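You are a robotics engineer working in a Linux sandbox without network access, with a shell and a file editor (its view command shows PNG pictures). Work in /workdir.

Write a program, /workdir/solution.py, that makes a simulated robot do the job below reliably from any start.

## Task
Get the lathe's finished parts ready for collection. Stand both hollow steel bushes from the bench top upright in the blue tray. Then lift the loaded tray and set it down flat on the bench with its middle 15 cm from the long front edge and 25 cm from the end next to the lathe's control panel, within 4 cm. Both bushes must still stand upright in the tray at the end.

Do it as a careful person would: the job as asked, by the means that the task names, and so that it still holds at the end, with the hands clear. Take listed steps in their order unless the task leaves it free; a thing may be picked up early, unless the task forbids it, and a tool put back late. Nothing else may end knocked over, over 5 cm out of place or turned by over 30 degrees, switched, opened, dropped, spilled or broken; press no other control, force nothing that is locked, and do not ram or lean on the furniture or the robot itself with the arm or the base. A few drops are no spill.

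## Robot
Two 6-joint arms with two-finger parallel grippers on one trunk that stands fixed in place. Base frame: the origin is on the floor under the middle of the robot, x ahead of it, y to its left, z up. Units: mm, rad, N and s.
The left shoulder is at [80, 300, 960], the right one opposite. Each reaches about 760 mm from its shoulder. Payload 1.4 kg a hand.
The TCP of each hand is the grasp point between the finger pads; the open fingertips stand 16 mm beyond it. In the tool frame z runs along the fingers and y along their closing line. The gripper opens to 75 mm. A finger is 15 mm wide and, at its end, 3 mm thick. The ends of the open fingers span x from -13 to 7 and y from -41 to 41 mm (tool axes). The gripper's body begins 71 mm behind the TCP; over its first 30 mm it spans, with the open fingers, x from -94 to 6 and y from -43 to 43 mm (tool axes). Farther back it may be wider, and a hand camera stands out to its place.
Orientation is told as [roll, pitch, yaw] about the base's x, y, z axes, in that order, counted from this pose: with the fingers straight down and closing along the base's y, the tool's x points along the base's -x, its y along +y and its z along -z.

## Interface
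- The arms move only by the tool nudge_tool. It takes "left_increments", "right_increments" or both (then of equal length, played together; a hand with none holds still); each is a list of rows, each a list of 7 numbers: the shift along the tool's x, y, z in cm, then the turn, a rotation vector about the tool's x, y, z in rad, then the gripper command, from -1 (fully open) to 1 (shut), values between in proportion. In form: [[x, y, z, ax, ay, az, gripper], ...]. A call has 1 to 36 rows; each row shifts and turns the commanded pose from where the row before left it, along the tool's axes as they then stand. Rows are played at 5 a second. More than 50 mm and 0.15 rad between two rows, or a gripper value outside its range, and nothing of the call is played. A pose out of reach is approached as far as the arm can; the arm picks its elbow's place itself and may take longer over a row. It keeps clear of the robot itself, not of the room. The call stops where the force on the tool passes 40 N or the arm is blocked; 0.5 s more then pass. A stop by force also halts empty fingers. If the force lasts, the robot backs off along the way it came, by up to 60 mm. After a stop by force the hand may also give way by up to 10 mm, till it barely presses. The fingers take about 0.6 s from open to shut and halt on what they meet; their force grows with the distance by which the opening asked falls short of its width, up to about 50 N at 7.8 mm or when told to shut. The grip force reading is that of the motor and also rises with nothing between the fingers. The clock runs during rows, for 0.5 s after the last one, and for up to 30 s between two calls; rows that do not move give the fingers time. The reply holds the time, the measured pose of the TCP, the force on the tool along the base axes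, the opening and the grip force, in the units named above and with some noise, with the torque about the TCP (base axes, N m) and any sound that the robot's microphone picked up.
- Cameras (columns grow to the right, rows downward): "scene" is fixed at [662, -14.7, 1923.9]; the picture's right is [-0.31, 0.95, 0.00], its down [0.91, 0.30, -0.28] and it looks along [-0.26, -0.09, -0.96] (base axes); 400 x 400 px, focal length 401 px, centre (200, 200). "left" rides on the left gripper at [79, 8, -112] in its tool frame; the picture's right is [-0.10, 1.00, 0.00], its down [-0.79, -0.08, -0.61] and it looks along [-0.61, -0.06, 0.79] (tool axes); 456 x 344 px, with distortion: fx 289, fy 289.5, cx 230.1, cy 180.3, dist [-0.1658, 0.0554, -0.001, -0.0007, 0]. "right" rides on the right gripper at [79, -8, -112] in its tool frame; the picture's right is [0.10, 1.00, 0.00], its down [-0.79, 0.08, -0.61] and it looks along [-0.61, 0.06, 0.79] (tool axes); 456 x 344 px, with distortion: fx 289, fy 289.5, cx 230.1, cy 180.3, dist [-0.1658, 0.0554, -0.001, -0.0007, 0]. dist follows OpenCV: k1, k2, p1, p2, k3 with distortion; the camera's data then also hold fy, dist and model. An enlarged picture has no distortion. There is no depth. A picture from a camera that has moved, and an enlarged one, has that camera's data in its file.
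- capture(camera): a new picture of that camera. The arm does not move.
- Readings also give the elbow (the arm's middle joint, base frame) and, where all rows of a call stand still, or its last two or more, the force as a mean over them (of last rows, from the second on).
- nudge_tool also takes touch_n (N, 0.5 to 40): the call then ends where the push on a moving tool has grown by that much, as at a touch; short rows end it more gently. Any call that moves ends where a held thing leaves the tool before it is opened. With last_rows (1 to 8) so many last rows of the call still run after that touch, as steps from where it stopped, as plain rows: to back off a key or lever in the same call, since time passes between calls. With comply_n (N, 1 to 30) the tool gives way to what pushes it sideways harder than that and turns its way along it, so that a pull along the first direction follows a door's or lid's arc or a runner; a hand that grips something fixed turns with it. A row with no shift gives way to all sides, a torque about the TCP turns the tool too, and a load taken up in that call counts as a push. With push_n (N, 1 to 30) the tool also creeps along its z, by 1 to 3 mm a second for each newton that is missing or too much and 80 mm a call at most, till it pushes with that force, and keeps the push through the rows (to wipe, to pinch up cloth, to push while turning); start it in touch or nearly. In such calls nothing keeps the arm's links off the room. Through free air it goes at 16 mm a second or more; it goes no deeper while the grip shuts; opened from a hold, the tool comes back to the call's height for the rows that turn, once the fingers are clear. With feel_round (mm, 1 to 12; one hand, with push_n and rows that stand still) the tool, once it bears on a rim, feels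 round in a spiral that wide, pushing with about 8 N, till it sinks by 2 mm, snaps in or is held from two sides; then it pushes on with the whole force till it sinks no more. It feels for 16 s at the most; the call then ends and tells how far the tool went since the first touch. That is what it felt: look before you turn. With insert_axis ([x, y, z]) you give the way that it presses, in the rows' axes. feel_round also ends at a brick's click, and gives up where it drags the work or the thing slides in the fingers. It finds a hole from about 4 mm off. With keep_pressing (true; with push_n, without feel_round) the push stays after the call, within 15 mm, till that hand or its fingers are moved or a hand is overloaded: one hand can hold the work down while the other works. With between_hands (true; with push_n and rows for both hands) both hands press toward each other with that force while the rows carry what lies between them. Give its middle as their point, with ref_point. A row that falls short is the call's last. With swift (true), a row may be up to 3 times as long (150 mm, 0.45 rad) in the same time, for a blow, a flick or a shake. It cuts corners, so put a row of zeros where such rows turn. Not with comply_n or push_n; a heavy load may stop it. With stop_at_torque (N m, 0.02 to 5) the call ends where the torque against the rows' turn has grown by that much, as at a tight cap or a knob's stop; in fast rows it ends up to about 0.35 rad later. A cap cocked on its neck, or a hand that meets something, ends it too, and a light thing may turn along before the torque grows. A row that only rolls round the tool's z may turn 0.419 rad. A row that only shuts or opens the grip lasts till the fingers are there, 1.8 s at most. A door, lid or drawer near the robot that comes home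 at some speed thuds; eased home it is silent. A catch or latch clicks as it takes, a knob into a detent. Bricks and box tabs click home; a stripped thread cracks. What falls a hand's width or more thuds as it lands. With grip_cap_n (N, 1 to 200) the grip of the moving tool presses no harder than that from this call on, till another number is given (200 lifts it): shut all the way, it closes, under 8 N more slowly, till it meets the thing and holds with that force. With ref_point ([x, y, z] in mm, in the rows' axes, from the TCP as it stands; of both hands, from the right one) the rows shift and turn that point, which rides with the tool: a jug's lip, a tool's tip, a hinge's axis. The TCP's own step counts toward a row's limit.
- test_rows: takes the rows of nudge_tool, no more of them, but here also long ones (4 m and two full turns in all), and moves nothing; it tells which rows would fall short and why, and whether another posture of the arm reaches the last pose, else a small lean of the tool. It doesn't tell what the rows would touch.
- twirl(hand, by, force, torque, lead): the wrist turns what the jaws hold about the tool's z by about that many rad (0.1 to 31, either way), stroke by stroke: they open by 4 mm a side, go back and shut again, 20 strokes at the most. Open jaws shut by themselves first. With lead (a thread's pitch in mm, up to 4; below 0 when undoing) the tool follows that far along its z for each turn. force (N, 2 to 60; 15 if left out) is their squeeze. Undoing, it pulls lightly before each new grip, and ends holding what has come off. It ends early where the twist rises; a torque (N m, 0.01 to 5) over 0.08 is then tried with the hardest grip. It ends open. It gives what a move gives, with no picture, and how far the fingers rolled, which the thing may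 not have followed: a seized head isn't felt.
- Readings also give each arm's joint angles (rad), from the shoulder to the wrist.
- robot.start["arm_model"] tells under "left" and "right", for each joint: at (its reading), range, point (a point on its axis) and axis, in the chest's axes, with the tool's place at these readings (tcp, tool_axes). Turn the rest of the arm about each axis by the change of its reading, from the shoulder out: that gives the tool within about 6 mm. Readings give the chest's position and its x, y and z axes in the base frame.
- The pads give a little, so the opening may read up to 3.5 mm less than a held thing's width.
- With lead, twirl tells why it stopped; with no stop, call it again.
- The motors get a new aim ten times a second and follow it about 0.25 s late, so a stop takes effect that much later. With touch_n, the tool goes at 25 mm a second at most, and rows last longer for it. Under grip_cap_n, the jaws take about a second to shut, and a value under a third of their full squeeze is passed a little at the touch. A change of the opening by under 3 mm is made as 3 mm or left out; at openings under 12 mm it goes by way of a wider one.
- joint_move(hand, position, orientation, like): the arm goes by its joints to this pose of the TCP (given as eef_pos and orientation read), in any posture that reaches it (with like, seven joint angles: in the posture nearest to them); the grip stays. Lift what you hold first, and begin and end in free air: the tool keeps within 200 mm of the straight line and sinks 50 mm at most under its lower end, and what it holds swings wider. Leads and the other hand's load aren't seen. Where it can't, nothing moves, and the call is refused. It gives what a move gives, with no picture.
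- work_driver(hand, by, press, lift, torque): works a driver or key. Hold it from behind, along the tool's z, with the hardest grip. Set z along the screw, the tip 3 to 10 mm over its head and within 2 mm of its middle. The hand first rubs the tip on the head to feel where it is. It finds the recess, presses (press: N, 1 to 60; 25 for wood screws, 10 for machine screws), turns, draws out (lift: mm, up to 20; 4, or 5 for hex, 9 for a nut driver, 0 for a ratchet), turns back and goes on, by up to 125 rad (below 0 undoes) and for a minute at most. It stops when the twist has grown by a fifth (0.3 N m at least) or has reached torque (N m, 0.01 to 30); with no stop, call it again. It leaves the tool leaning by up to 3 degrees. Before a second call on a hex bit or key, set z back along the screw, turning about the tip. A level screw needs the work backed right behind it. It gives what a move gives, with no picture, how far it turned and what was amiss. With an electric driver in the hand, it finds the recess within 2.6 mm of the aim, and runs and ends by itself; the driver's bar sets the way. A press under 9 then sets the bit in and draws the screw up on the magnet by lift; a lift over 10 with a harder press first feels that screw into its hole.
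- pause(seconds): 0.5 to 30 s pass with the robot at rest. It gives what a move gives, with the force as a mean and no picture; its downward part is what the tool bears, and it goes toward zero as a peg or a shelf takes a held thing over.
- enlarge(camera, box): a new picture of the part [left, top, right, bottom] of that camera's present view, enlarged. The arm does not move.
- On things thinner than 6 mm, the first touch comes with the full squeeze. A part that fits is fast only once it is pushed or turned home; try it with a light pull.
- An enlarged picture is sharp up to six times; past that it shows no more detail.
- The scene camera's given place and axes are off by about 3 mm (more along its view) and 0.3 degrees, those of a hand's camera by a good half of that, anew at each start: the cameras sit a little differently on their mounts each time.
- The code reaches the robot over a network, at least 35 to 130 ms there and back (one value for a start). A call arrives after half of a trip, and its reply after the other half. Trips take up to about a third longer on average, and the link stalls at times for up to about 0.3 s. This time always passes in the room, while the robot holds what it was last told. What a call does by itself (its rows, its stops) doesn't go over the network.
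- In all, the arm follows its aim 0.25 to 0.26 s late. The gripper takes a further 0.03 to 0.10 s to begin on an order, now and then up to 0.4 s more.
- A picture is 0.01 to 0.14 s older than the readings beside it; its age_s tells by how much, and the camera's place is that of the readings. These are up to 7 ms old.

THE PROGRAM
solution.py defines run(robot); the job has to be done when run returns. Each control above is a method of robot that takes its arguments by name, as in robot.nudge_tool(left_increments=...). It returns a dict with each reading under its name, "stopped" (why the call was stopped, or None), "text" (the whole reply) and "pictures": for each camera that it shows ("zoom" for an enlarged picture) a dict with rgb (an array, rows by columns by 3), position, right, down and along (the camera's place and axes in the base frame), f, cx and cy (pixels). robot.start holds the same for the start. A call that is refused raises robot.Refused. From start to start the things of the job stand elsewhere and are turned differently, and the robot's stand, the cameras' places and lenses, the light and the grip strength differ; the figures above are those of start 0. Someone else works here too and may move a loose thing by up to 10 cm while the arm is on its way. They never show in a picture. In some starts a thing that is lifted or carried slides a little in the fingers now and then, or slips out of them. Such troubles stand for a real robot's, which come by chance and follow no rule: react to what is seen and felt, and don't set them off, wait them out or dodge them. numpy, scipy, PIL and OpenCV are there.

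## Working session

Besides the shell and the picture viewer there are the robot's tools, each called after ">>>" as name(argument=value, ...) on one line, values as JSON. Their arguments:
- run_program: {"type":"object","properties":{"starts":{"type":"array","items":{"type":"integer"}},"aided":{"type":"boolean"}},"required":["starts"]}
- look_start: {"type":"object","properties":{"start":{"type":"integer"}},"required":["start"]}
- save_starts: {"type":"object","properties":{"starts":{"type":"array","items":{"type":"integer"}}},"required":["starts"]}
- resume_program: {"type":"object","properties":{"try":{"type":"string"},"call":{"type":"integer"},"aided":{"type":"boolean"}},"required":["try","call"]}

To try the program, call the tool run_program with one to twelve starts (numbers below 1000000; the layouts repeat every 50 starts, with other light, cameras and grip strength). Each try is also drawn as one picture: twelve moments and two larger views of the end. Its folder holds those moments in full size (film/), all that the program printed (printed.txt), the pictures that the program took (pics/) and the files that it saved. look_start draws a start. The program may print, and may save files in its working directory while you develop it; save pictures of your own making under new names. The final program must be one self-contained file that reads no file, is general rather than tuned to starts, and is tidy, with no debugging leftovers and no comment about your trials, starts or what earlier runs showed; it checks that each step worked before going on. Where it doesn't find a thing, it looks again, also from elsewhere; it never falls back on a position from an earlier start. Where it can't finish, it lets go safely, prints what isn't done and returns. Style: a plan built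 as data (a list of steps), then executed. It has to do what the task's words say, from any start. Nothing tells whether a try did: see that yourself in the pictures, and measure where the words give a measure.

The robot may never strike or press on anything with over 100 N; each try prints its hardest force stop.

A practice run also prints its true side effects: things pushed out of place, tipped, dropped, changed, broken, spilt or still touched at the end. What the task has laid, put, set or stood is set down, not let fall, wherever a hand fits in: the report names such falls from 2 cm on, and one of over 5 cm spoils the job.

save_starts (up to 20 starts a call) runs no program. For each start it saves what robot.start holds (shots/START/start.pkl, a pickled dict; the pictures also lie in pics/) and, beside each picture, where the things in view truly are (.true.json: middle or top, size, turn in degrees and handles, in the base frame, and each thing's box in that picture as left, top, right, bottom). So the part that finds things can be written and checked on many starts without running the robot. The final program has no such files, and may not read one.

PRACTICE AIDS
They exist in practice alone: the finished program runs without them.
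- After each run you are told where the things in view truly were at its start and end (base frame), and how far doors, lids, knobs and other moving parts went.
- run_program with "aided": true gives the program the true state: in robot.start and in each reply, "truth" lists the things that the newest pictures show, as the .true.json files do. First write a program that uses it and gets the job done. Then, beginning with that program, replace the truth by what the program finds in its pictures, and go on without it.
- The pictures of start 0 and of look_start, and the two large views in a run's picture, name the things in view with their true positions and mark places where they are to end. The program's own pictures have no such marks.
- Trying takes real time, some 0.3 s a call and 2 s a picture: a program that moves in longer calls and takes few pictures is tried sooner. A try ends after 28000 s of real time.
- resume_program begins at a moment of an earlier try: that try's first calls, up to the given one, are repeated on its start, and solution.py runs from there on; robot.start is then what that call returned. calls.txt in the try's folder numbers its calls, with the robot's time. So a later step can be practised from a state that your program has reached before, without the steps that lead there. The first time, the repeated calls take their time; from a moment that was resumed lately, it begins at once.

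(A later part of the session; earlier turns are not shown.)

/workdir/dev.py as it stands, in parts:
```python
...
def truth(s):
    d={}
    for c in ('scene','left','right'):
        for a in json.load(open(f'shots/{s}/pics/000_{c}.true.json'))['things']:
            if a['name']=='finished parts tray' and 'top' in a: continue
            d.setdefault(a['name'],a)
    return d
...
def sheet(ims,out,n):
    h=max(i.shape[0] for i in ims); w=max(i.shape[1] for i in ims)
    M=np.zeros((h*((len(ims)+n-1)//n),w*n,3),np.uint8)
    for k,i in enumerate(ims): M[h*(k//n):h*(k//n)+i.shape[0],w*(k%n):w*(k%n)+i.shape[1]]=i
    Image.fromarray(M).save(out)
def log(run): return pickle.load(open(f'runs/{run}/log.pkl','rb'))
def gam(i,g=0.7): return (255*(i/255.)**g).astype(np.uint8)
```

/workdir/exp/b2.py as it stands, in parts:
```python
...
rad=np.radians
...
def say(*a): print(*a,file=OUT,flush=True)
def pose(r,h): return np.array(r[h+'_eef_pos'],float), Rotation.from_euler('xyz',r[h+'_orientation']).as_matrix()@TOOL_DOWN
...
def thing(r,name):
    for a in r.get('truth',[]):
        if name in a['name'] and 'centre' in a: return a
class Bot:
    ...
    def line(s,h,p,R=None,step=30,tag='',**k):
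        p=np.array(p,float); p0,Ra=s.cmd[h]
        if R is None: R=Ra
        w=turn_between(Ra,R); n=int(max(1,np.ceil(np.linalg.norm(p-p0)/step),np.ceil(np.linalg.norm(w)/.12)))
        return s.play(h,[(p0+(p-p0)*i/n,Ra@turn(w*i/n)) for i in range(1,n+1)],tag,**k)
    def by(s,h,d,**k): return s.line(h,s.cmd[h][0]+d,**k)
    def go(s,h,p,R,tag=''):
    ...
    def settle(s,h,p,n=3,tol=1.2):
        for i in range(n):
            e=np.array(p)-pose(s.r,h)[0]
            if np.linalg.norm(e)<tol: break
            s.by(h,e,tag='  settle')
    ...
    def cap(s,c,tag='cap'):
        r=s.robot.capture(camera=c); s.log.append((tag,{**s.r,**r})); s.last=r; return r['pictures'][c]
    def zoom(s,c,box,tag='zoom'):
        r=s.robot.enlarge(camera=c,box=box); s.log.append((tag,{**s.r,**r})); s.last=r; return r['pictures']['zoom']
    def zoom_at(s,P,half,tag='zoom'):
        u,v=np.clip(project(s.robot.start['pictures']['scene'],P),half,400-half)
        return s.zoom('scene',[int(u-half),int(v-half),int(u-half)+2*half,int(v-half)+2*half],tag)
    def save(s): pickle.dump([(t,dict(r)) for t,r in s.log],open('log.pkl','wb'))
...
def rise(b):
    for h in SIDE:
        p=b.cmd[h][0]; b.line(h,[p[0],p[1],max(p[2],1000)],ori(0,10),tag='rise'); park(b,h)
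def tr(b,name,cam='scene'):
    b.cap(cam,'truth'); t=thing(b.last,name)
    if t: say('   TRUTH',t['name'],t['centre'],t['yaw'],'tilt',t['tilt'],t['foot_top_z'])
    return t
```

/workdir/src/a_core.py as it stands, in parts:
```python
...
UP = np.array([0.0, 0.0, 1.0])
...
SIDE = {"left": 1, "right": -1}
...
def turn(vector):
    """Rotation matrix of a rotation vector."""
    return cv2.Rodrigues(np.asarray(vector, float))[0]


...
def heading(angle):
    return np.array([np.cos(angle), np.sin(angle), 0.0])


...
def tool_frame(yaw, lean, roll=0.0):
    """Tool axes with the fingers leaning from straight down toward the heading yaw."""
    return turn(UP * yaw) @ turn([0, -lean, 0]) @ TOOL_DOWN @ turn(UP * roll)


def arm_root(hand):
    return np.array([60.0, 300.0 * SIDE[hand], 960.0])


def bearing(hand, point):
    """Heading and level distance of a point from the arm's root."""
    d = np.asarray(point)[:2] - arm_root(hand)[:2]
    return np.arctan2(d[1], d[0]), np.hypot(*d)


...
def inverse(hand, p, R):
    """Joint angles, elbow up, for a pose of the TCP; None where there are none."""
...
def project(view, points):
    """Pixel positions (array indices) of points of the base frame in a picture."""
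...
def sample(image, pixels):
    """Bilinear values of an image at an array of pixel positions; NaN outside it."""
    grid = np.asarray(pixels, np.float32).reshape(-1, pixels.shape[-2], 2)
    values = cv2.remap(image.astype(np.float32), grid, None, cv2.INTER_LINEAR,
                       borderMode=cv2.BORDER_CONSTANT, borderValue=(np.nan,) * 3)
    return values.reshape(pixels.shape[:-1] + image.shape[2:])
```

```bash
cd /workdir; python3 -c "
from dev import *
L=dict(log('010_start15'))
ims=[L[k]['pictures'][k.split()[0]]['rgb'] for k in ('left 70','left 35','left 0','right 70')]+[L[k]['pictures']['zoom']['rgb'] for k in ('left z70','left z35','left z0')]+[L['right 35']['pictures']['right']['rgb']]+[L[k]['pictures']['left']['rgb'] for k in ('tray80','tray35','tray0')]+[L['right 0']['pictures']['right']['rgb']]
print([i.shape for i in ims])
sheet([cv2.resize(i,None,fx=344/i.shape[0],fy=344/i.shape[0],interpolation=cv2.INTER_AREA)[::-1,::-1] for i in ims],'pics/o.png',4)"
```

```text
[(344, 456, 3), (344, 456, 3), (344, 456, 3), (344, 456, 3), (347, 456, 3), (347, 456, 3), (347, 456, 3), (344, 456, 3), (344, 456, 3), (344, 456, 3), (344, 456, 3), (344, 456, 3)]
```

View /workdir/pics/o.png

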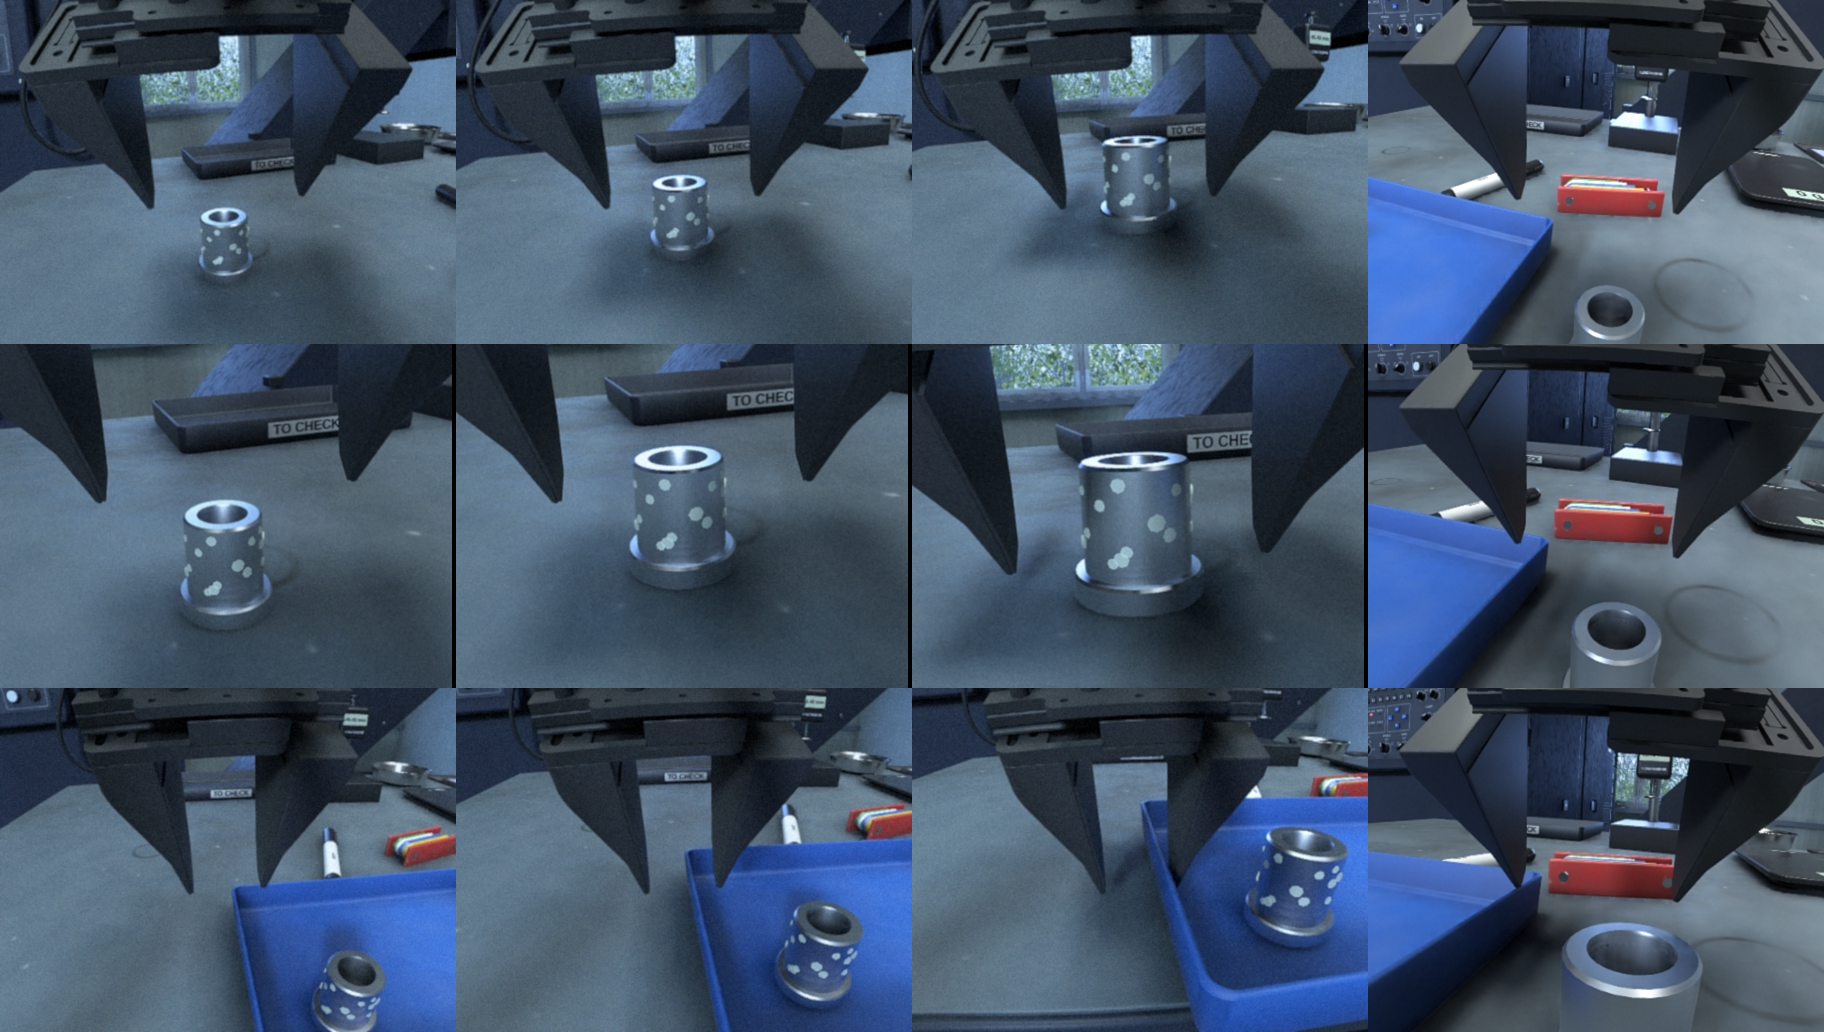

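```bash
cd /workdir; cat > src/b_bush.py <<'E'


# ---------------------------------------------------------------- seeing bushes

BENCH_Z = 880.0
BUSH_RADIUS, BUSH_HEIGHT, BORE_RADIUS, FLANGE_RADIUS, FLANGE_HEIGHT = 16.0, 40.0, 10.0, 19.5, 6.5


def edge_field(rgb, blur):
    """Strength and direction of a picture's edges, as (strength, cos 2a, sin 2a) * strength."""
    image = cv2.GaussianBlur(np.sqrt(rgb.astype(np.float32) + 4), (0, 0), blur)
    gx, gy = (cv2.Sobel(image, cv2.CV_32F, *order) for order in ((1, 0), (0, 1)))
    xx, yy, xy = (gx * gx).sum(2), (gy * gy).sum(2), (gx * gy).sum(2)
    size = np.sqrt(xx + yy) + 1e-6
    strength = size / (size + max(4 * np.median(size), np.percentile(size, 90)))
    return np.dstack([strength, strength * (xx - yy) / size ** 2, strength * 2 * xy / size ** 2])


def bush_edges(toward):
    """Points and tangents of the edges that an upright bush shows in the direction toward."""
    front = np.arctan2(toward[1], toward[0])
    slope = np.hypot(*toward[:2]) / max(abs(toward[2]), 1e-3)
    points, tangents = [], []
    for radius, z, count, half in ((BUSH_RADIUS - 0.9, BUSH_HEIGHT, 36, np.pi), (BORE_RADIUS, BUSH_HEIGHT, 30, np.pi),
                                   (FLANGE_RADIUS - 0.3, FLANGE_HEIGHT - 0.4, 22, 1.9), (FLANGE_RADIUS, 0.5, 10, 1.5)):
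        for a in front + half * (2 * (np.arange(count) + 0.5) / count - 1):
            points.append(radius * heading(a) + z * UP)
            tangents.append(heading(a + np.pi / 2))
    for z in np.linspace(FLANGE_HEIGHT + 3, BUSH_HEIGHT - 3, int(min(9, 9 * slope))):
        for a in (front - 1.48, front + 1.48):
            points.append(BUSH_RADIUS * heading(a) + z * UP)
            tangents.append(UP)
    return np.array(points), np.array(tangents)


def edge_match(view, field, points, tangents):
    """Mean agreement of model edges (last two axes of points) with a picture's edges."""
    pixels = project(view, points)
    along = project(view, points + tangents) - pixels
    along /= np.linalg.norm(along, axis=-1, keepdims=True) + 1e-9
    f = np.nan_to_num(sample(field, pixels))
    return np.mean(f[..., 1] * (along[..., 1] ** 2 - along[..., 0] ** 2) - 2 * f[..., 2] * along[..., 0] * along[..., 1], -1)


def grid(*axes):
    return np.stack(np.meshgrid(*axes, indexing="ij"), -1).reshape(-1, len(axes))


def climb(score, start, steps, rounds=4):
    """Local maximum of a function that scores many parameter rows at once."""
    best, steps = np.array(start, float), np.array(steps, float)
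    moves = grid(*[(0, -1, 1) if step else (0,) for step in steps])
    for _ in range(rounds):
        for _ in range(12):
            values = score(best + moves * steps)
            pick = int(np.argmax(values))
            if pick == 0:
                break
            best += moves[pick] * steps
        steps /= 2
    return best, float(values[pick])


def tipped(points, tilts):
    """Points turned by each of the small rotation vectors in tilts."""
    return points @ Rotation.from_rotvec(tilts).as_matrix().transpose(0, 2, 1)


def fit_bush(view, foot, span, depth=0.0, tilt=0.0):
    """Foot, tilt and match of the bush within span of the given foot.

    With depth, its distance from the camera may differ that much; else it keeps to the foot's height.
    With tilt, its axis may lean by about that many rad.
    """
    toward = view["position"] - foot - UP * BUSH_HEIGHT / 2
    distance = np.linalg.norm(toward)
    toward /= distance
    scale = view["f"] / distance
    points, tangents = bush_edges(toward)
    across = np.cross(UP, toward)
    across /= np.linalg.norm(across)
    axes = np.array([across, np.cross(toward, across), toward] if depth else np.eye(3))
    middle = UP * BUSH_HEIGHT * 0.75

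    def score(field, rows):
        tilts = rows[:, 3:] @ np.array([across, np.cross(UP, across)])
        placed = tipped(points - middle, tilts) + middle + foot + (rows[:, :3] @ axes)[:, None]
        return edge_match(view, field, placed, tangents) - 0.02 * (rows[:, 3:] ** 2).sum(1) / max(tilt, 1e-3) ** 2

    coarse, fine = (edge_field(view["rgb"], max(blur * scale, 0.7)) for blur in (0.7, 0.3))
    shifts = np.arange(-span, span + 0.1, 1.5)
    rows = grid(shifts, shifts, np.arange(-depth, depth + 0.1, distance / 20), [0], [0])
    values = np.concatenate([score(coarse, part) for part in np.array_split(rows, len(rows) // 4000 + 1)])
    steps = np.array([1, 1, distance / 40 if depth else 0, tilt / 2, tilt / 2])
    fits = []
    for _ in range(3):
        row = rows[np.argmax(values)]
        values[np.abs(rows[:, :2] - row[:2]).max(1) < 2] = -1
        row, _ = climb(lambda r: score(coarse, r), row, steps, 2)
        fits.append(climb(lambda r: score(fine, r), row, steps / 2, 3))
    row, match = max(fits, key=lambda fit: fit[1])
    lean = row[3:] @ np.array([across, np.cross(UP, across)])
    return foot + row[:3] @ axes + middle - turn(lean) @ middle, lean, match
E
cat >> dev.py <<'E'
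def load_src(*names):
    import glob
    g={}
    exec(''.join(open(f).read() for f in sorted(glob.glob('src/*.py')) if not names or f[4] in names),g); return g
def draw_bush(G,v,foot,lean=(0,0,0),k=1):
    im=cv2.resize(v['rgb'],None,fx=k,fy=k,interpolation=cv2.INTER_CUBIC)
    t=v['position']-foot; P,_=G['bush_edges'](t/np.linalg.norm(t))
    for u in G['project'](v,P@G['turn'](lean).T+foot): cv2.circle(im,tuple(np.round(((u+.5)*k-.5)*16).astype(int)),14,(255,0,0),-1,cv2.LINE_AA,4)
    return im
E
python3 -c "
from dev import *
import time
G=load_src(); np.set_printoptions(precision=1,suppress=True)
L=dict(log('010_start15')); ims=[]
B=np.array([595,172,880.])
for k in ('left 70','left z70','left 35','left z35','left 0','left z0'):
    v=list(L[k]['pictures'].values())[0]; t=time.time()
    f,l,m=G['fit_bush'](v,B,24,25,0.07); print(k,f-B,np.degrees(l),round(m,2),round(time.time()-t,2))
    if 'z' in k: ims.append(draw_bush(G,v,f,l,2)[150:600,230:680])
for s in (13,29,42):
  L=dict(log(f'009_start{s}'))
  for k,n in (('wet','coolant-wet bush'),('turned','turned bush')):
    v=L[k]['pictures']['zoom']; B=np.array(truth(s)[n]['centre'])-[0,0,20]; t=time.time()
    f,l,m=G['fit_bush'](v,B,24); print(s,k,f-B,round(m,2),round(time.time()-t,2))
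    if k=='wet': ims.append(draw_bush(G,v,f,l,2)[200:650,180:630])
sheet(ims,'pics/o.png',3)"
```

```text
left 70 [ 5.5 -0.5 -4.3] [ 0.9 -1.6  0. ] 0.53 0.28
left z70 [ 3.9 -0.  -4.1] [1.2 0.4 0. ] 0.64 0.2
left 35 [ 5.3 -0.9 -3. ] [ 1.1 -0.6  0. ] 0.55 0.34
left z35 [ 4.5 -0.8 -2.9] [ 1. -0.  0.] 0.66 0.24
left 0 [ 7.5 -1.7 -2.6] [ 0.7 -1.2  0. ] 0.55 0.31
left z0 [ 5.1 -1.1 -2.5] [0.6 0.1 0. ] 0.59 0.27
13 wet [-0.1  4.4  0. ] 0.65 0.06
13 turned [1.4 4.9 0. ] 0.76 0.06
29 wet [-6.2  2.1  0. ] 0.73 0.05
29 turned [-5.   1.1  0. ] 0.72 0.05
42 wet [6.6 1.1 0. ] 0.84 0.05
42 turned [5.5 1.8 0. ] 0.76 0.05
```

View /workdir/pics/o.png

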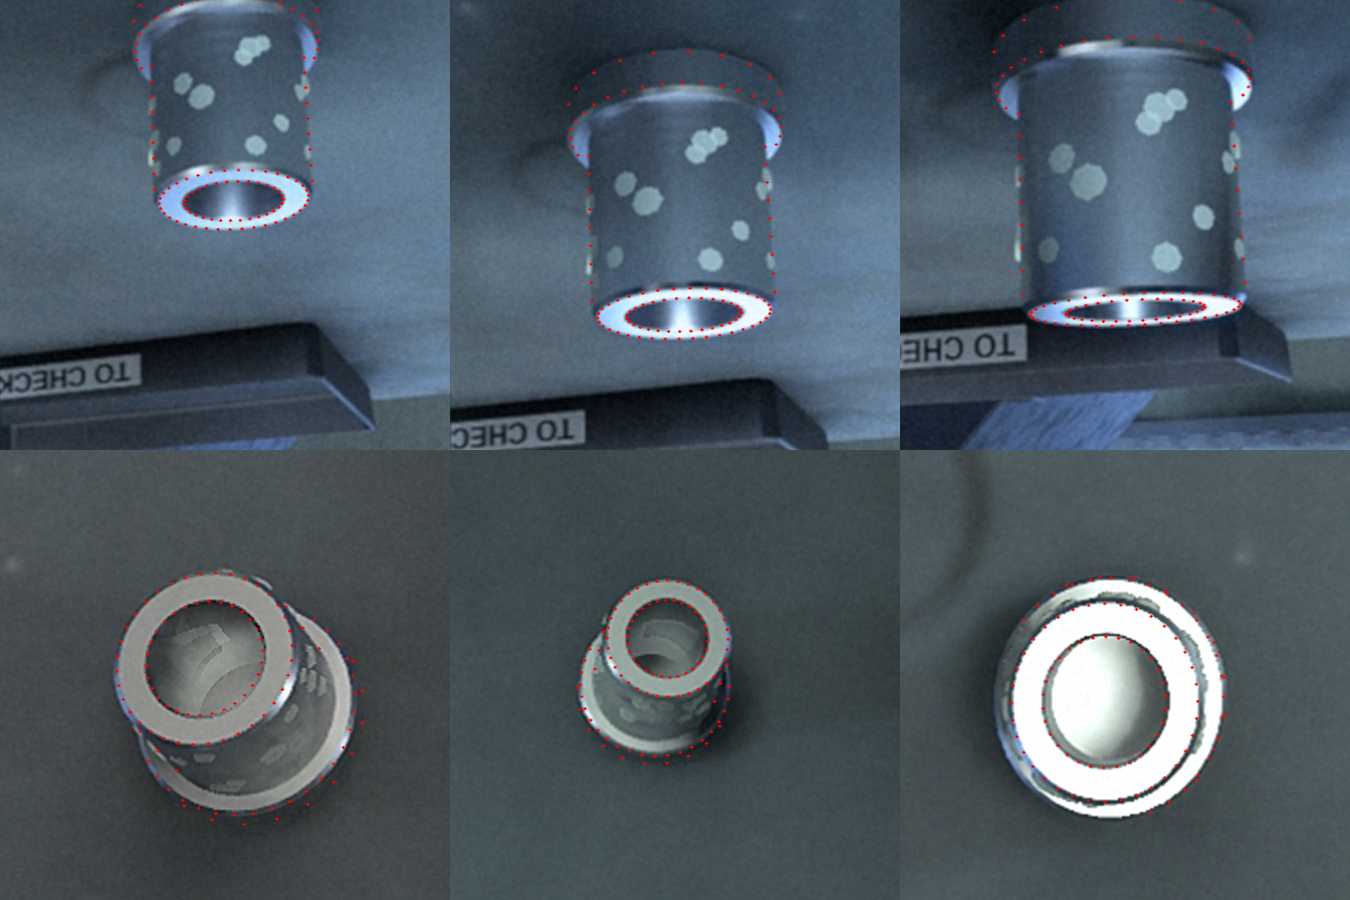

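```bash
cd /workdir; sed -i 's/(FLANGE_RADIUS - 0.3, FLANGE_HEIGHT - 0.4, 22, 1.9)/(FLANGE_RADIUS - 0.8, FLANGE_HEIGHT, 22, 1.9)/; s/19.5, 6.5$/19.5, 7.0/' src/b_bush.py; cat >> exp/b2.py <<'E'
def hand_view(b,h):
    p,R=pose(b.r,h); s=SIDE[h]
    ax=np.array([[-0.10*s,1,0],[-0.79,-0.08*s,-0.61],[-0.61,-0.06*s,0.79]]); ax/=np.linalg.norm(ax,axis=1)[:,None]
    return dict(position=p+R@[79,8*s,-112],right=R@ax[0],down=R@ax[1],along=R@ax[2],f=289,cx=230,cy=180,dist=[-0.1658,0.0554,0,0,0])
def locate(b,h,B,span=24,depth=25,tag='loc'):
    v=hand_view(b,h); u=project(v,B+[0,0,20]); d=np.linalg.norm(v['position']-B); hh=min(170,int(289*(span+35)/d)); hw=int(hh*1.32)
    x,y=int(np.clip(u[0],hw,456-hw)),int(np.clip(u[1],hh,344-hh))
    z=b.zoom(h,[x-hw,y-hh,x+hw,y+hh],tag)
    f,l,m=fit_bush(z,B,span,depth,0.08); t=thing(b.last,'wet')
    say('   LOC',f,'d',f-B,'lean',np.degrees(l),'m %.2f'%m,'| tcp-foot',turn(-l)@(pose(b.r,h)[0]-f),'TRUTH',t and (t['centre'],t['tilt']))
    return f,l,m
def steepest(h,tipw,local,roll,az,lo=40):
    for lean in np.arange(lo,90,0.5):
        for dy in (0,2,-2,4,-4,6,-6,8,-8,10,-10,13,-13):
            R=tool_frame(az+rad(dy),rad(lean),rad(roll)); q=inverse(h,tipw-R@local,R)
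            if q is not None and q[2]>0.40: return lean,R
E
cat > exp/e6.py <<'E'
ROLL,AHEAD,PRESS=80,5,14
def run(robot):
    b=Bot(robot); rise(b); h='left'
    B=np.array(tr(b,'wet')['centre'])-[0,0,20]; az,r=bearing(h,B); e=heading(az); say('r',r)
    tip=np.array([0,0,16.])
    lean,R=steepest(h,B+e*AHEAD+[0,0,40],tip,ROLL,az); say('lean',lean)
    b.g[h]=1
    b.go(h,B-e*110+[0,0,100]-R@tip,R,'over'); B=np.array(tr(b,'wet')['centre'])-[0,0,20]
    P=B-e*50+[0,0,62]-R@tip; b.line(h,P,R,step=15,tag='near'); b.settle(h,P,2)
    f,l,m=locate(b,h,B); az,r=bearing(h,f); e=heading(az)
    lean,R=steepest(h,f+e*AHEAD+[0,0,40],tip,ROLL,az); say('lean',lean,r)
    P=f+e*AHEAD+[0,0,55]-R@tip; b.line(h,b.cmd[h][0]+P-pose(b.r,h)[0],R,step=10,tag='above'); b.settle(h,P,2)
    f,l,m=locate(b,h,f,10,10)
    P=f+e*AHEAD+[0,0,50]-R@tip; b.settle(h,P,2)
    f,l,m=locate(b,h,f,10,10)
    b.by(h,[0,0,-12-PRESS],step=4,tag='press'); locate(b,h,f,10,10); b.zoom_at(B+[0,0,20],33,'pressed')
    for k in range(5):
        b.by(h,-e*12,step=3,tag='pull'); tr(b,'wet',h)
    b.zoom_at(B+[0,0,20]-e*30,33,'pulled')
    b.by(h,[0,0,70],tag='up'); tr(b,'wet',h)
    b.save()
E
cat src/a_core.py src/b_bush.py exp/b2.py exp/e6.py > solution.py
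```

```text
(no output)
```

>>> run_program(starts=[43,20], aided=true)

```text
start 43: the program ran to its end; ended at 34 s after 34 calls; force stops 0; side effects: wet bush tipped; picture: runs/011_start43/film.png
truly, at the start (base frame, mm): turned bush middle [558.0, -225.0, 900.0], turned 107.0 degrees; finished parts tray top [584.0, -10.0, 882.0], turned -90.0 degrees; coolant-wet bush middle [824.0, 163.0, 900.0], turned -162.0 degrees; finished parts tray middle [584.0, -10.0, 894.0], turned -90.0 degrees; inspection bench top [840.0, -310.0, 880.0], turned -90.0 degrees; hex key set middle [754.0, -160.0, 894.0], turned -75.0 degrees; parts scale tare button middle [794.0, -445.0, 899.0], slid to -0.0 (shut 0.0, open 2.0)
truly, at the end (base frame, mm): turned bush middle [558.0, -225.0, 900.0], turned 107.0 degrees; finished parts tray top [584.0, -10.0, 882.0], turned -90.0 degrees; coolant-wet bush middle [763.0, 178.0, 898.0], turned -94.0 degrees; finished parts tray middle [584.0, -10.0, 894.0], turned -90.0 degrees; inspection bench top [840.0, -310.0, 880.0], turned -90.0 degrees; marker pen middle [754.0, -30.0, 889.0], turned -20.0 degrees; inspection tray middle [1060.0, 70.0, 894.0], turned -90.0 degrees; hex key set middle [754.0, -160.0, 894.0], turned -75.0 degrees; comparator plunger middle [993.0, -170.0, 1023.0], slid to -0.0 (shut 0.0, open 7.0); length comparator middle [1020.0, -170.0, 985.0], turned -90.0 degrees
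truly, parts that move: parts scale tare button slides from 0 (shut) to 2 (open) mm: -0 at the start, -0 to -0 on the way, -0 at the end; comparator plunger slides from 0 (shut) to 7 (open) mm: -0 at the start, -0 to -0 on the way, -0 at the end

start 20: the program ran to its end; ended at 33 s after 31 calls; force stops 0; side effects: none; picture: runs/011_start20/film.png
truly, at the start (base frame, mm): turned bush middle [694.0, -309.0, 900.0], turned -109.0 degrees; finished parts tray top [448.0, -101.0, 882.0], turned -162.0 degrees; coolant-wet bush middle [744.0, 41.0, 900.0], turned 4.0 degrees; finished parts tray middle [448.0, -101.0, 894.0], turned -162.0 degrees; inspection bench top [690.0, -360.0, 880.0], turned -90.0 degrees; parts scale tare button middle [644.0, -495.0, 899.0], slid to -0.0 (shut 0.0, open 2.0); hex key set middle [737.0, -210.0, 894.0], turned -75.0 degrees; parts scale middle [730.0, -440.0, 889.0], turned -90.0 degrees
truly, at the end (base frame, mm): turned bush middle [694.0, -309.0, 900.0], turned -109.0 degrees; finished parts tray top [448.0, -101.0, 882.0], turned -162.0 degrees; coolant-wet bush middle [705.0, 58.0, 900.0], turned 9.0 degrees; finished parts tray middle [448.0, -101.0, 894.0], turned -162.0 degrees; inspection bench top [690.0, -360.0, 880.0], turned -90.0 degrees; marker pen middle [737.0, -80.0, 889.0], turned -20.0 degrees; inspection tray middle [910.0, 20.0, 894.0], turned -90.0 degrees; hex key set middle [737.0, -210.0, 894.0], turned -75.0 degrees; comparator plunger middle [843.0, -220.0, 1023.0], slid to -0.0 (shut 0.0, open 7.0); length comparator middle [870.0, -220.0, 985.0], turned -90.0 degrees; calliper sliding jaw middle [1011.0, -152.0, 884.0], slid to -0.0 (shut 0.0, open 150.0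); steel blank middle [432.0, -880.0, 914.0], turned -90.0 degrees; vernier calliper middle [1003.0, -227.0, 883.0], turned -90.0 degrees
truly, parts that move: parts scale tare button slides from 0 (shut) to 2 (open) mm: -0 at the start, -0 to -0 on the way, -0 at the end; comparator plunger slides from 0 (shut) to 7 (open) mm: -0 at the start, -0 to -0 on the way, -0 at the end; calliper sliding jaw slides from 0 (shut) to 150 (open) mm: -0 at the start, -0 to -0 on the way, -0 at the end
```

```bash
cd /workdir; cat > o.sh <<'E'
#!/bin/bash
# last run's out.txt for each given start
for s in "$@"; do d=$(ls -d runs/*_start$s | sort -t/ -k2 -n | tail -1); echo "== $d"; grep -v "settle\|^rise\|^park" $d/out.txt | sed 's/rot \[[^]]*\]//; s/  */ /g; s/coolant-wet //' | cut -c1-200; done
E
chmod +x o.sh; ./o.sh 43 20
```

```text
== runs/011_start43
 TRUTH bush [824.0, 163.0, 900.0] -162.0 tilt 0 [880.0, 920.0]
r 776.1861890036437
lean 73.5
over left t=13.3 at [699.1 190.4 988.1] err [-2.23 2.7 3.56] F [-0.8, 1.2, 1.5] w 0.0
 TRUTH bush [824.0, 163.0, 900.0] -162.0 tilt 0 [880.0, 920.0]
near left t=15.1 at [759.3 177.3 953.6] err [-1.08 0.19 7.06] F [-7.6, 1.4, 1.0] w 0.0
 LOC [830.95 162.38 862.97] d [ 6.95 -0.62 -17.03] lean [-2.45 0.28 0. ] m 0.35 | tcp-foot [-70.86 11.6 82.65] TRUTH ([824.0, 163.0, 900.0], 0)
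lean 77.5 783.1370187422013
above left t=19.2 at [821. 164.9 905.6] err [ -1.86 -1.77 -11.37] F [0.0, -0.4, 0.1] w 0.0
 LOC [841.26 159.66 857.85] d [10.31 -2.72 -5.12] lean [5. 4.38 0. ] m 0.25 | tcp-foot [-24.81 12.12 38.46] TRUTH ([824.0, 163.0, 900.0], 0)
 LOC [851.51 143.76 836.13] d [ 10.25 -15.9 -21.72] lean [0.7 0.5 0. ] m 0.20 | tcp-foot [-28.44 24.65 106.93] TRUTH ([824.0, 163.0, 900.0], 0)
press left t=24.9 at [823.2 168.5 899.4] err [ -0.8 1.4 -18.2] F [6.7, -2.0, -1.7] w 0.0
 LOC [839.6 160.27 853.27] d [-11.91 16.51 17.13] lean [3.23 5.39 0. ] m 0.34 | tcp-foot [-20.64 10.77 43.85] TRUTH ([820.0, 164.0, 900.0], 0)
pull left t=26.7 at [817.4 170.5 964.2] err [ 5.21 1.29 46.6 ] F [3.0, -1.4, 3.0] w 0.0
 TRUTH bush [805.0, 167.0, 905.0] -161.0 tilt 17 [878.0, 932.0]
pull left t=28.2 at [806. 171.8 963.6] err [ 5.63 0.48 46. ] F [-3.0, -0.1, 2.6] w 0.0
 TRUTH bush [804.0, 167.0, 905.0] -160.0 tilt 19 [878.0, 933.0]
pull left t=29.7 at [790.7 175.5 912.4] err [ 2.14 2.07 -5.2 ] F [4.1, -0.8, -1.5] w 0.0
 TRUTH bush [804.0, 167.0, 905.0] -160.0 tilt 18 [878.0, 932.0]
pull left t=31.2 at [778.9 177.3 910.7] err [ 2.15 1.76 -6.9 ] F [7.6, -1.2, 0.3] w 0.0
 TRUTH bush [798.0, 169.0, 907.0] -158.0 tilt 31 [876.0, 938.0]
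pull left t=32.7 at [766. 180.1 904.3] err [ 1.07 2.46 -13.3 ] F [5.4, -1.1, -0.5] w 0.0
 TRUTH bush [789.0, 171.0, 908.0] -148.0 tilt 51 [874.0, 941.0]
up left t=34.1 at [764.8 180.7 956.9] err [ -0.13 3.06 -30.7 ] F [-3.8, -0.5, -2.0] w 0.0
 TRUTH bush [763.0, 178.0, 898.0] -94.0 tilt 96 [869.0, 927.0]
== runs/011_start20
 TRUTH bush [744.0, 41.0, 900.0] 4.0 tilt 0 [880.0, 920.0]
r 731.3938747350842
lean 56.5
over left t=13.5 at [626. 89.5 989.1] err [-3.43 3.13 0.27] F [-4.5, 1.4, 0.2] w 0.0
 TRUTH bush [744.0, 41.0, 900.0] 4.0 tilt 0 [880.0, 920.0]
near left t=15.3 at [684.2 65.6 956. ] err [-1.34 0.48 5.17] F [-9.9, 4.1, -1.3] w 0.0
 LOC [749.32 36.94 888.18] d [ 5.32 -4.06 8.18] lean [ 0.81 -1.54 0. ] m 0.38 | tcp-foot [-62.55 29.54 63.01] TRUTH ([744.0, 41.0, 900.0], 0)
lean 59.0 737.8124466431076
above left t=18.7 at [741.2 41.6 951.3] err [-2.57 0.77 4.12] F [-2.8, 0.8, 2.1] w 0.0 left hand out of reach, approached as far as the arm can: row 7 (row 7: the arm is stretched; short by 3.0 mm and
 LOC [749.29 36.78 889.39] d [-0.03 -0.16 1.21] lean [ 0.22 -1.8 0. ] m 0.45 | tcp-foot [-6.14 5.06 62.11] TRUTH ([744.0, 41.0, 900.0], 0)
 LOC [748.08 38.7 887.65] d [-1.21 1.92 -1.75] lean [ 5.12 -0.17 0. ] m 0.38 | tcp-foot [-4.81 7.18 53.24] TRUTH ([744.0, 41.0, 900.0], 0)
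press left t=23.0 at [748.8 38.2 939. ] err [ 6.09 -3.65 21.33] F [11.8, -5.4, 2.7] w 0.0
 LOC [747.18 36.3 889. ] d [-0.89 -2.4 1.35] lean [-2.26 0.89 0. ] m 0.32 | tcp-foot [ 0.84 -0.08 50.06] TRUTH ([745.0, 41.0, 901.0], 3)
pull left t=24.9 at [740.1 41.8 939. ] err [ 8.61 -4.32 21.33] F [12.4, -5.5, 2.4] w 0.0
 TRUTH bush [739.0, 43.0, 900.0] 5.0 tilt 0 [880.0, 920.0]
pull left t=26.4 at [728.5 46.6 935.5] err [ 8.22 -3.8 17.83] F [9.9, -4.7, 1.7] w 0.0
 TRUTH bush [737.0, 44.0, 900.0] 6.0 tilt 0 [880.0, 920.0]
pull left t=28.0 at [717.7 51.3 935.6] err [ 8.63 -3.38 17.93] F [8.2, -3.9, 1.1] w 0.0
 TRUTH bush [729.0, 47.0, 900.0] 6.0 tilt 0 [880.0, 920.0]
pull left t=29.6 at [707.2 55.5 936. ] err [ 9.34 -3.46 18.33] F [12.2, -5.9, 0.7] w 0.0
 TRUTH bush [720.0, 51.0, 900.0] 6.0 tilt 0 [880.0, 920.0]
pull left t=31.2 at [695.6 59.9 936.5] err [ 8.95 -3.34 18.83] F [7.4, -2.4, 1.4] w 0.0
 TRUTH bush [711.0, 55.0, 900.0] 7.0 tilt 0 [880.0, 920.0]
up left t=32.7 at [685.5 64.9 968.5] err [ -1.15 1.66 -19.17] F [-1.4, -0.4, -3.2] w 0.0
 TRUTH bush [705.0, 58.0, 900.0] 9.0 tilt 0 [880.0, 920.0]
```

```bash
cd /workdir; python3 -c "
from dev import *
ims=[]
for s in (43,20):
  L=log(f'011_start{s}')
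  ims+=[list(r['pictures'].values())[0]['rgb'][::-1,::-1] for t,r in L if t=='loc'][:4]
for s in (43,20):
  L=log(f'011_start{s}')
  ims+=[list(r['pictures'].values())[0]['rgb'][30:374] for t,r in L if t in('pressed','pulled')]
for t,r in log('011_start43'):
  if t in ('above','  settle','press','pull','near'): print(t,r['left_eef_pos'],r['left_joint angles'],r['left_contact_force'])
sheet([gam(i,.8) for i in ims],'pics/o.png',4)"
```

```text
near [759.3, 177.3, 953.6] [0.201, 0.97, 0.0, 1.176, -0.297, 1.429, -1.435] [-7.6, 1.4, 1.0]
  settle [760.0, 177.5, 945.1] [0.201, 0.986, 0.0, 1.173, -0.3, 1.429, -1.435] [-3.1, 0.2, 2.0]
  settle [760.5, 177.5, 945.4] [0.201, 0.988, 0.0, 1.168, -0.298, 1.429, -1.435] [-7.1, 0.7, -0.2]
above [821.0, 164.9, 905.6] [0.185, 1.541, 0.0, 0.255, 0.026, 1.356, -1.44] [0.0, -0.4, 0.1]
  settle [822.6, 166.6, 925.7] [0.182, 1.51, 0.0, 0.265, 0.017, 1.351, -1.44] [-0.1, -1.0, -2.1]
  settle [819.5, 168.3, 899.0] [0.18, 1.504, 0.0, 0.332, 0.009, 1.351, -1.44] [7.0, -1.6, -3.7]
  settle [824.0, 167.3, 941.3] [0.18, 1.485, 0.0, 0.281, -0.005, 1.351, -1.44] [0.7, -0.5, -0.6]
  settle [824.0, 167.1, 943.6] [0.18, 1.477, 0.0, 0.293, -0.012, 1.351, -1.44] [-5.0, 0.9, 2.8]
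press [823.2, 168.5, 899.4] [0.178, 1.525, 0.0, 0.342, -0.079, 1.349, -1.452] [6.7, -2.0, -1.7]
pull [817.4, 170.5, 964.2] [0.176, 1.309, 0.0, 0.682, -0.363, 1.347, -1.454] [3.0, -1.4, 3.0]
pull [806.0, 171.8, 963.6] [0.178, 1.232, 0.0, 0.855, -0.475, 1.347, -1.464] [-3.0, -0.1, 2.6]
pull [790.7, 175.5, 912.4] [0.176, 1.203, 0.0, 0.997, -0.456, 1.347, -1.464] [4.1, -0.8, -1.5]
pull [778.9, 177.3, 910.7] [0.176, 1.147, 0.0, 1.105, -0.49, 1.347, -1.463] [7.6, -1.2, 0.3]
pull [766.0, 180.1, 904.3] [0.176, 1.098, 0.0, 1.213, -0.534, 1.347, -1.463] [5.4, -1.1, -0.5]
```

View /workdir/pics/o.png

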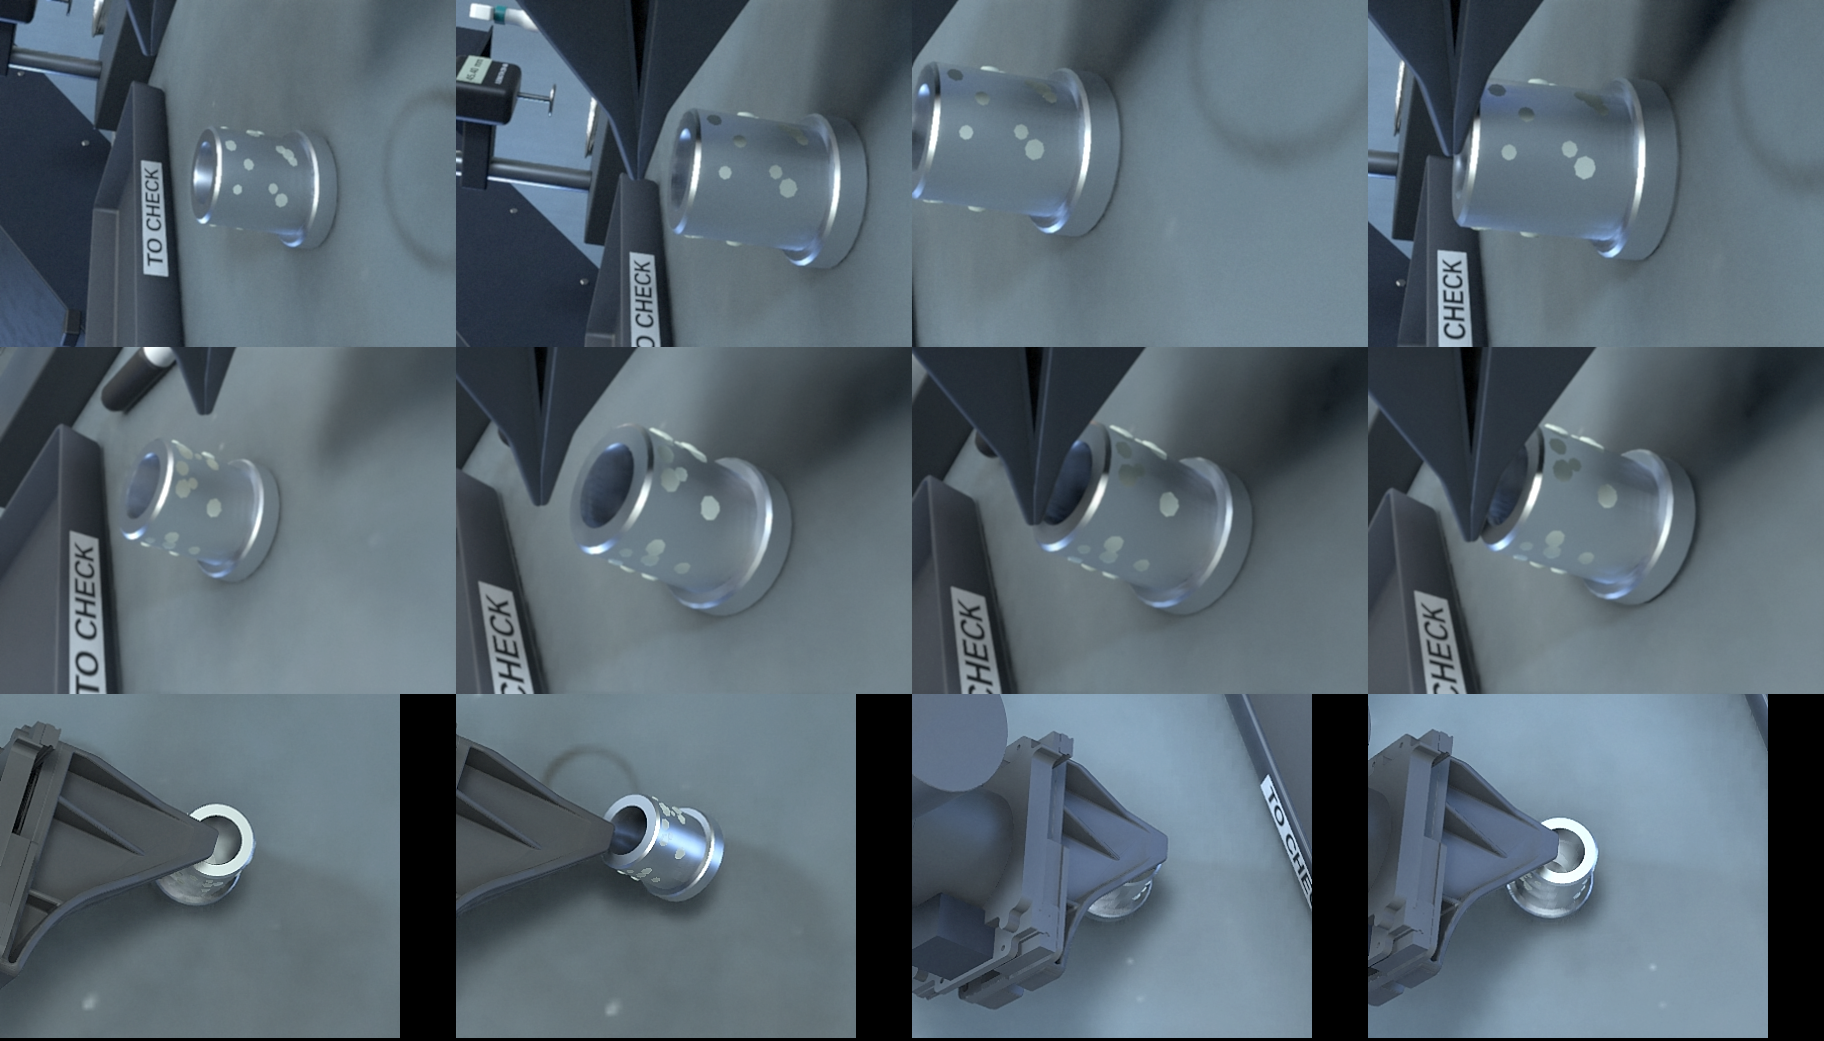

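```bash
cd /workdir; python3 -c "
from dev import *
L=log('011_start43')
ims=[r['pictures']['left']['rgb'][::-1,::-1] for t,r in L if t=='truth' and 'left' in r['pictures']]
for t,r in L:
  if t in ('press','pull'): print([l for l in r['text'].split('\n') if not l.startswith(('right','chest','left_grip','left_joint','left_eef'))])
sheet([gam(i,.8) for i in ims],'pics/o.png',3)"
```

```text
['time: 24.9', 'left_orientation: [1.354, -0.164, -1.941]', 'left_contact_force: [6.7, -2.0, -1.7]', 'left_torque: [0.03, 0.11, 0.03]', 'left_elbow: [338.9, 250.1, 972.0]', "left joints allow a turn about the tool's z of: [0.524, -0.175]"]
['time: 26.7', 'left_orientation: [1.515, -0.129, -1.963]', 'left_contact_force: [3.0, -1.4, 3.0]', 'left_torque: [-0.08, -0.11, 0.03]', 'left_elbow: [330.9, 252.2, 1028.9]', "left joints allow a turn about the tool's z of: [0.524, -0.873]"]
['time: 28.2', 'left_orientation: [1.529, -0.117, -1.967]', 'left_contact_force: [-3.0, -0.1, 2.6]', 'left_torque: [-0.08, -0.11, -0.01]', 'left_elbow: [324.9, 252.0, 1047.8]', "left joints allow a turn about the tool's z of: [0.524, -2.094]"]
['time: 29.7', 'left_orientation: [1.4, -0.143, -1.95]', 'left_contact_force: [4.1, -0.8, -1.5]', 'left_torque: [0.07, -0.11, 0.03]', 'left_elbow: [322.0, 253.3, 1055.0]', "left joints allow a turn about the tool's z of: [0.524, -3.491]"]
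['time: 31.2', 'left_orientation: [1.384, -0.148, -1.948]', 'left_contact_force: [7.6, -1.2, 0.3]', 'left_torque: [0.05, -0.04, -0.02]', 'left_elbow: [316.1, 253.9, 1068.9]', "left joints allow a turn about the tool's z of: [0.524, -3.491]"]
['time: 32.7', 'left_orientation: [1.367, -0.152, -1.945]', 'left_contact_force: [5.4, -1.1, -0.5]', 'left_torque: [0.08, -0.04, 0.02]', 'left_elbow: [311.0, 255.0, 1080.0]', "left joints allow a turn about the tool's z of: [0.524, -3.491]"]
```

View /workdir/pics/o.png

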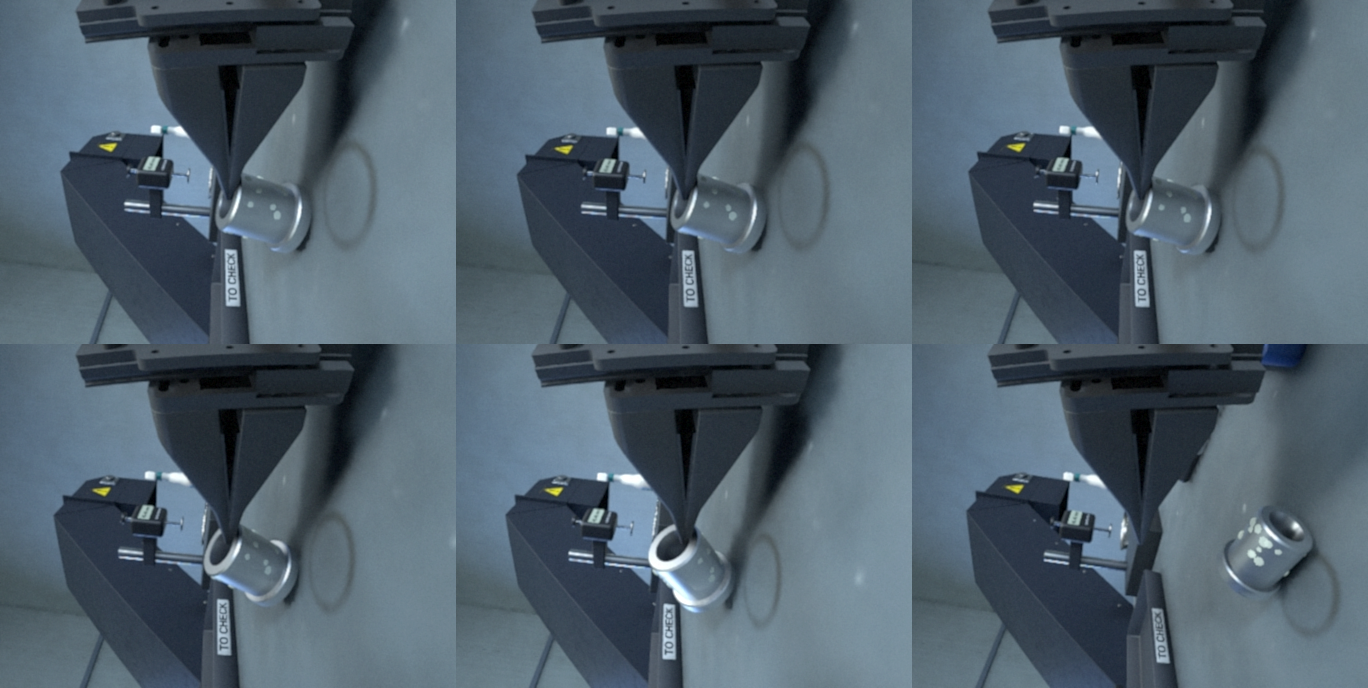

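```bash
cd /workdir; python3 -c "
from dev import *
G=load_src(); np.set_printoptions(precision=1,suppress=True)
exec(open('exp/b2.py').read().split('class Bot')[0].replace('OUT=open(\'out.txt\',\'w\')',''),G)
L=log('011_start43')
for t,r in L:
  if t in ('loc','truth') and 'scene' not in r['pictures']:
    v=list(r['pictures'].values())[0]; p,R=G['pose'](r,'left')
    print(t,r['time'],p,'cam from move',p+R@[79,8,-112],'cam in pic',v['position'],np.round(v['along']*100),v['age_s'])
"
```

```text
loc 16.7 [760.5 177.5 945.4] cam from move [684.85 289.17 971.01] cam in pic [684.4 289.3 971.1] [ 52. -84. -17.] 0.033
loc 20.8 [819.5 168.3 899. ] cam from move [750.01 284.53 921.6 ] cam in pic [749.  284.7 918.4] [ 47. -87. -16.] 0.014
loc 22.7 [824.  167.1 943.6] cam from move [752.87 283.6  958.35] cam in pic [752.7 284.  960.6] [ 48. -87. -10.] 0.02
loc 24.9 [823.2 168.5 899.4] cam from move [752.92 284.97 917.98] cam in pic [753.1 285.2 921. ] [ 48. -87. -12.] 0.035
truth 26.7 [817.4 170.5 964.2] cam from move [745.12 287.16 968.15] cam in pic [744.4 287.4 972.3] [ 49. -87.  -2.] 0.024
truth 28.2 [806.  171.8 963.6] cam from move [733.93 288.6  966.96] cam in pic [732.9 288.8 963.6] [ 49. -87.  -3.] 0.019
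truth 29.7 [790.7 175.5 912.4] cam from move [719.8  292.06 927.79] cam in pic [719.2 292.1 927.6] [ 48. -87. -10.] 0.034
truth 31.2 [778.9 177.3 910.7] cam from move [708.3  293.86 927.4 ] cam in pic [707.8 294.  927.3] [ 48. -87. -11.] 0.039
truth 32.7 [766.  180.1 904.3] cam from move [695.65 296.58 922.49] cam in pic [694.9 296.6 922.4] [ 48. -87. -12.] 0.031
truth 34.1 [764.8 180.7 956.9] cam from move [694.87 296.98 977.81] cam in pic [694.6 296.9 978. ] [ 47. -87. -14.] 0.046
```

```bash
cd /workdir; cat > exp/e7.py <<'E'
def run(robot):
    b=Bot(robot); rise(b); h='left'
    B=np.array(tr(b,'wet')['centre'])-[0,0,20]; az,r=bearing(h,B); e=heading(az); say('r',r)
    tip=np.array([0,0,16.]); R=tool_frame(az-rad(6),rad(78),rad(80))
    b.g[h]=1
    J=arm_root(h)*[1,1,0]
    b.go(h,J+e*680+[0,0,990]-R@tip,R,'over')
    for rr in (720,740,760,770,777,782,786,788,786,782,777,770,760,740,720):
        P=J+e*rr+[0,0,960]-R@tip; b.line(h,P,R,step=5,tag=f'r{rr}'); say('   q',b.r['left_joint angles'],inverse(h,P,R))
        B=np.array(thing(b.r,'wet')['centre'])-[0,0,20] if thing(b.r,'wet') else B
        b.cap(h,f'hand{rr}'); b.zoom_at(J+e*760+[0,0,940],40,f'scene{rr}')
    b.save()
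E
cat src/a_core.py src/b_bush.py exp/b2.py exp/e7.py > solution.py
```

```text
(no output)
```

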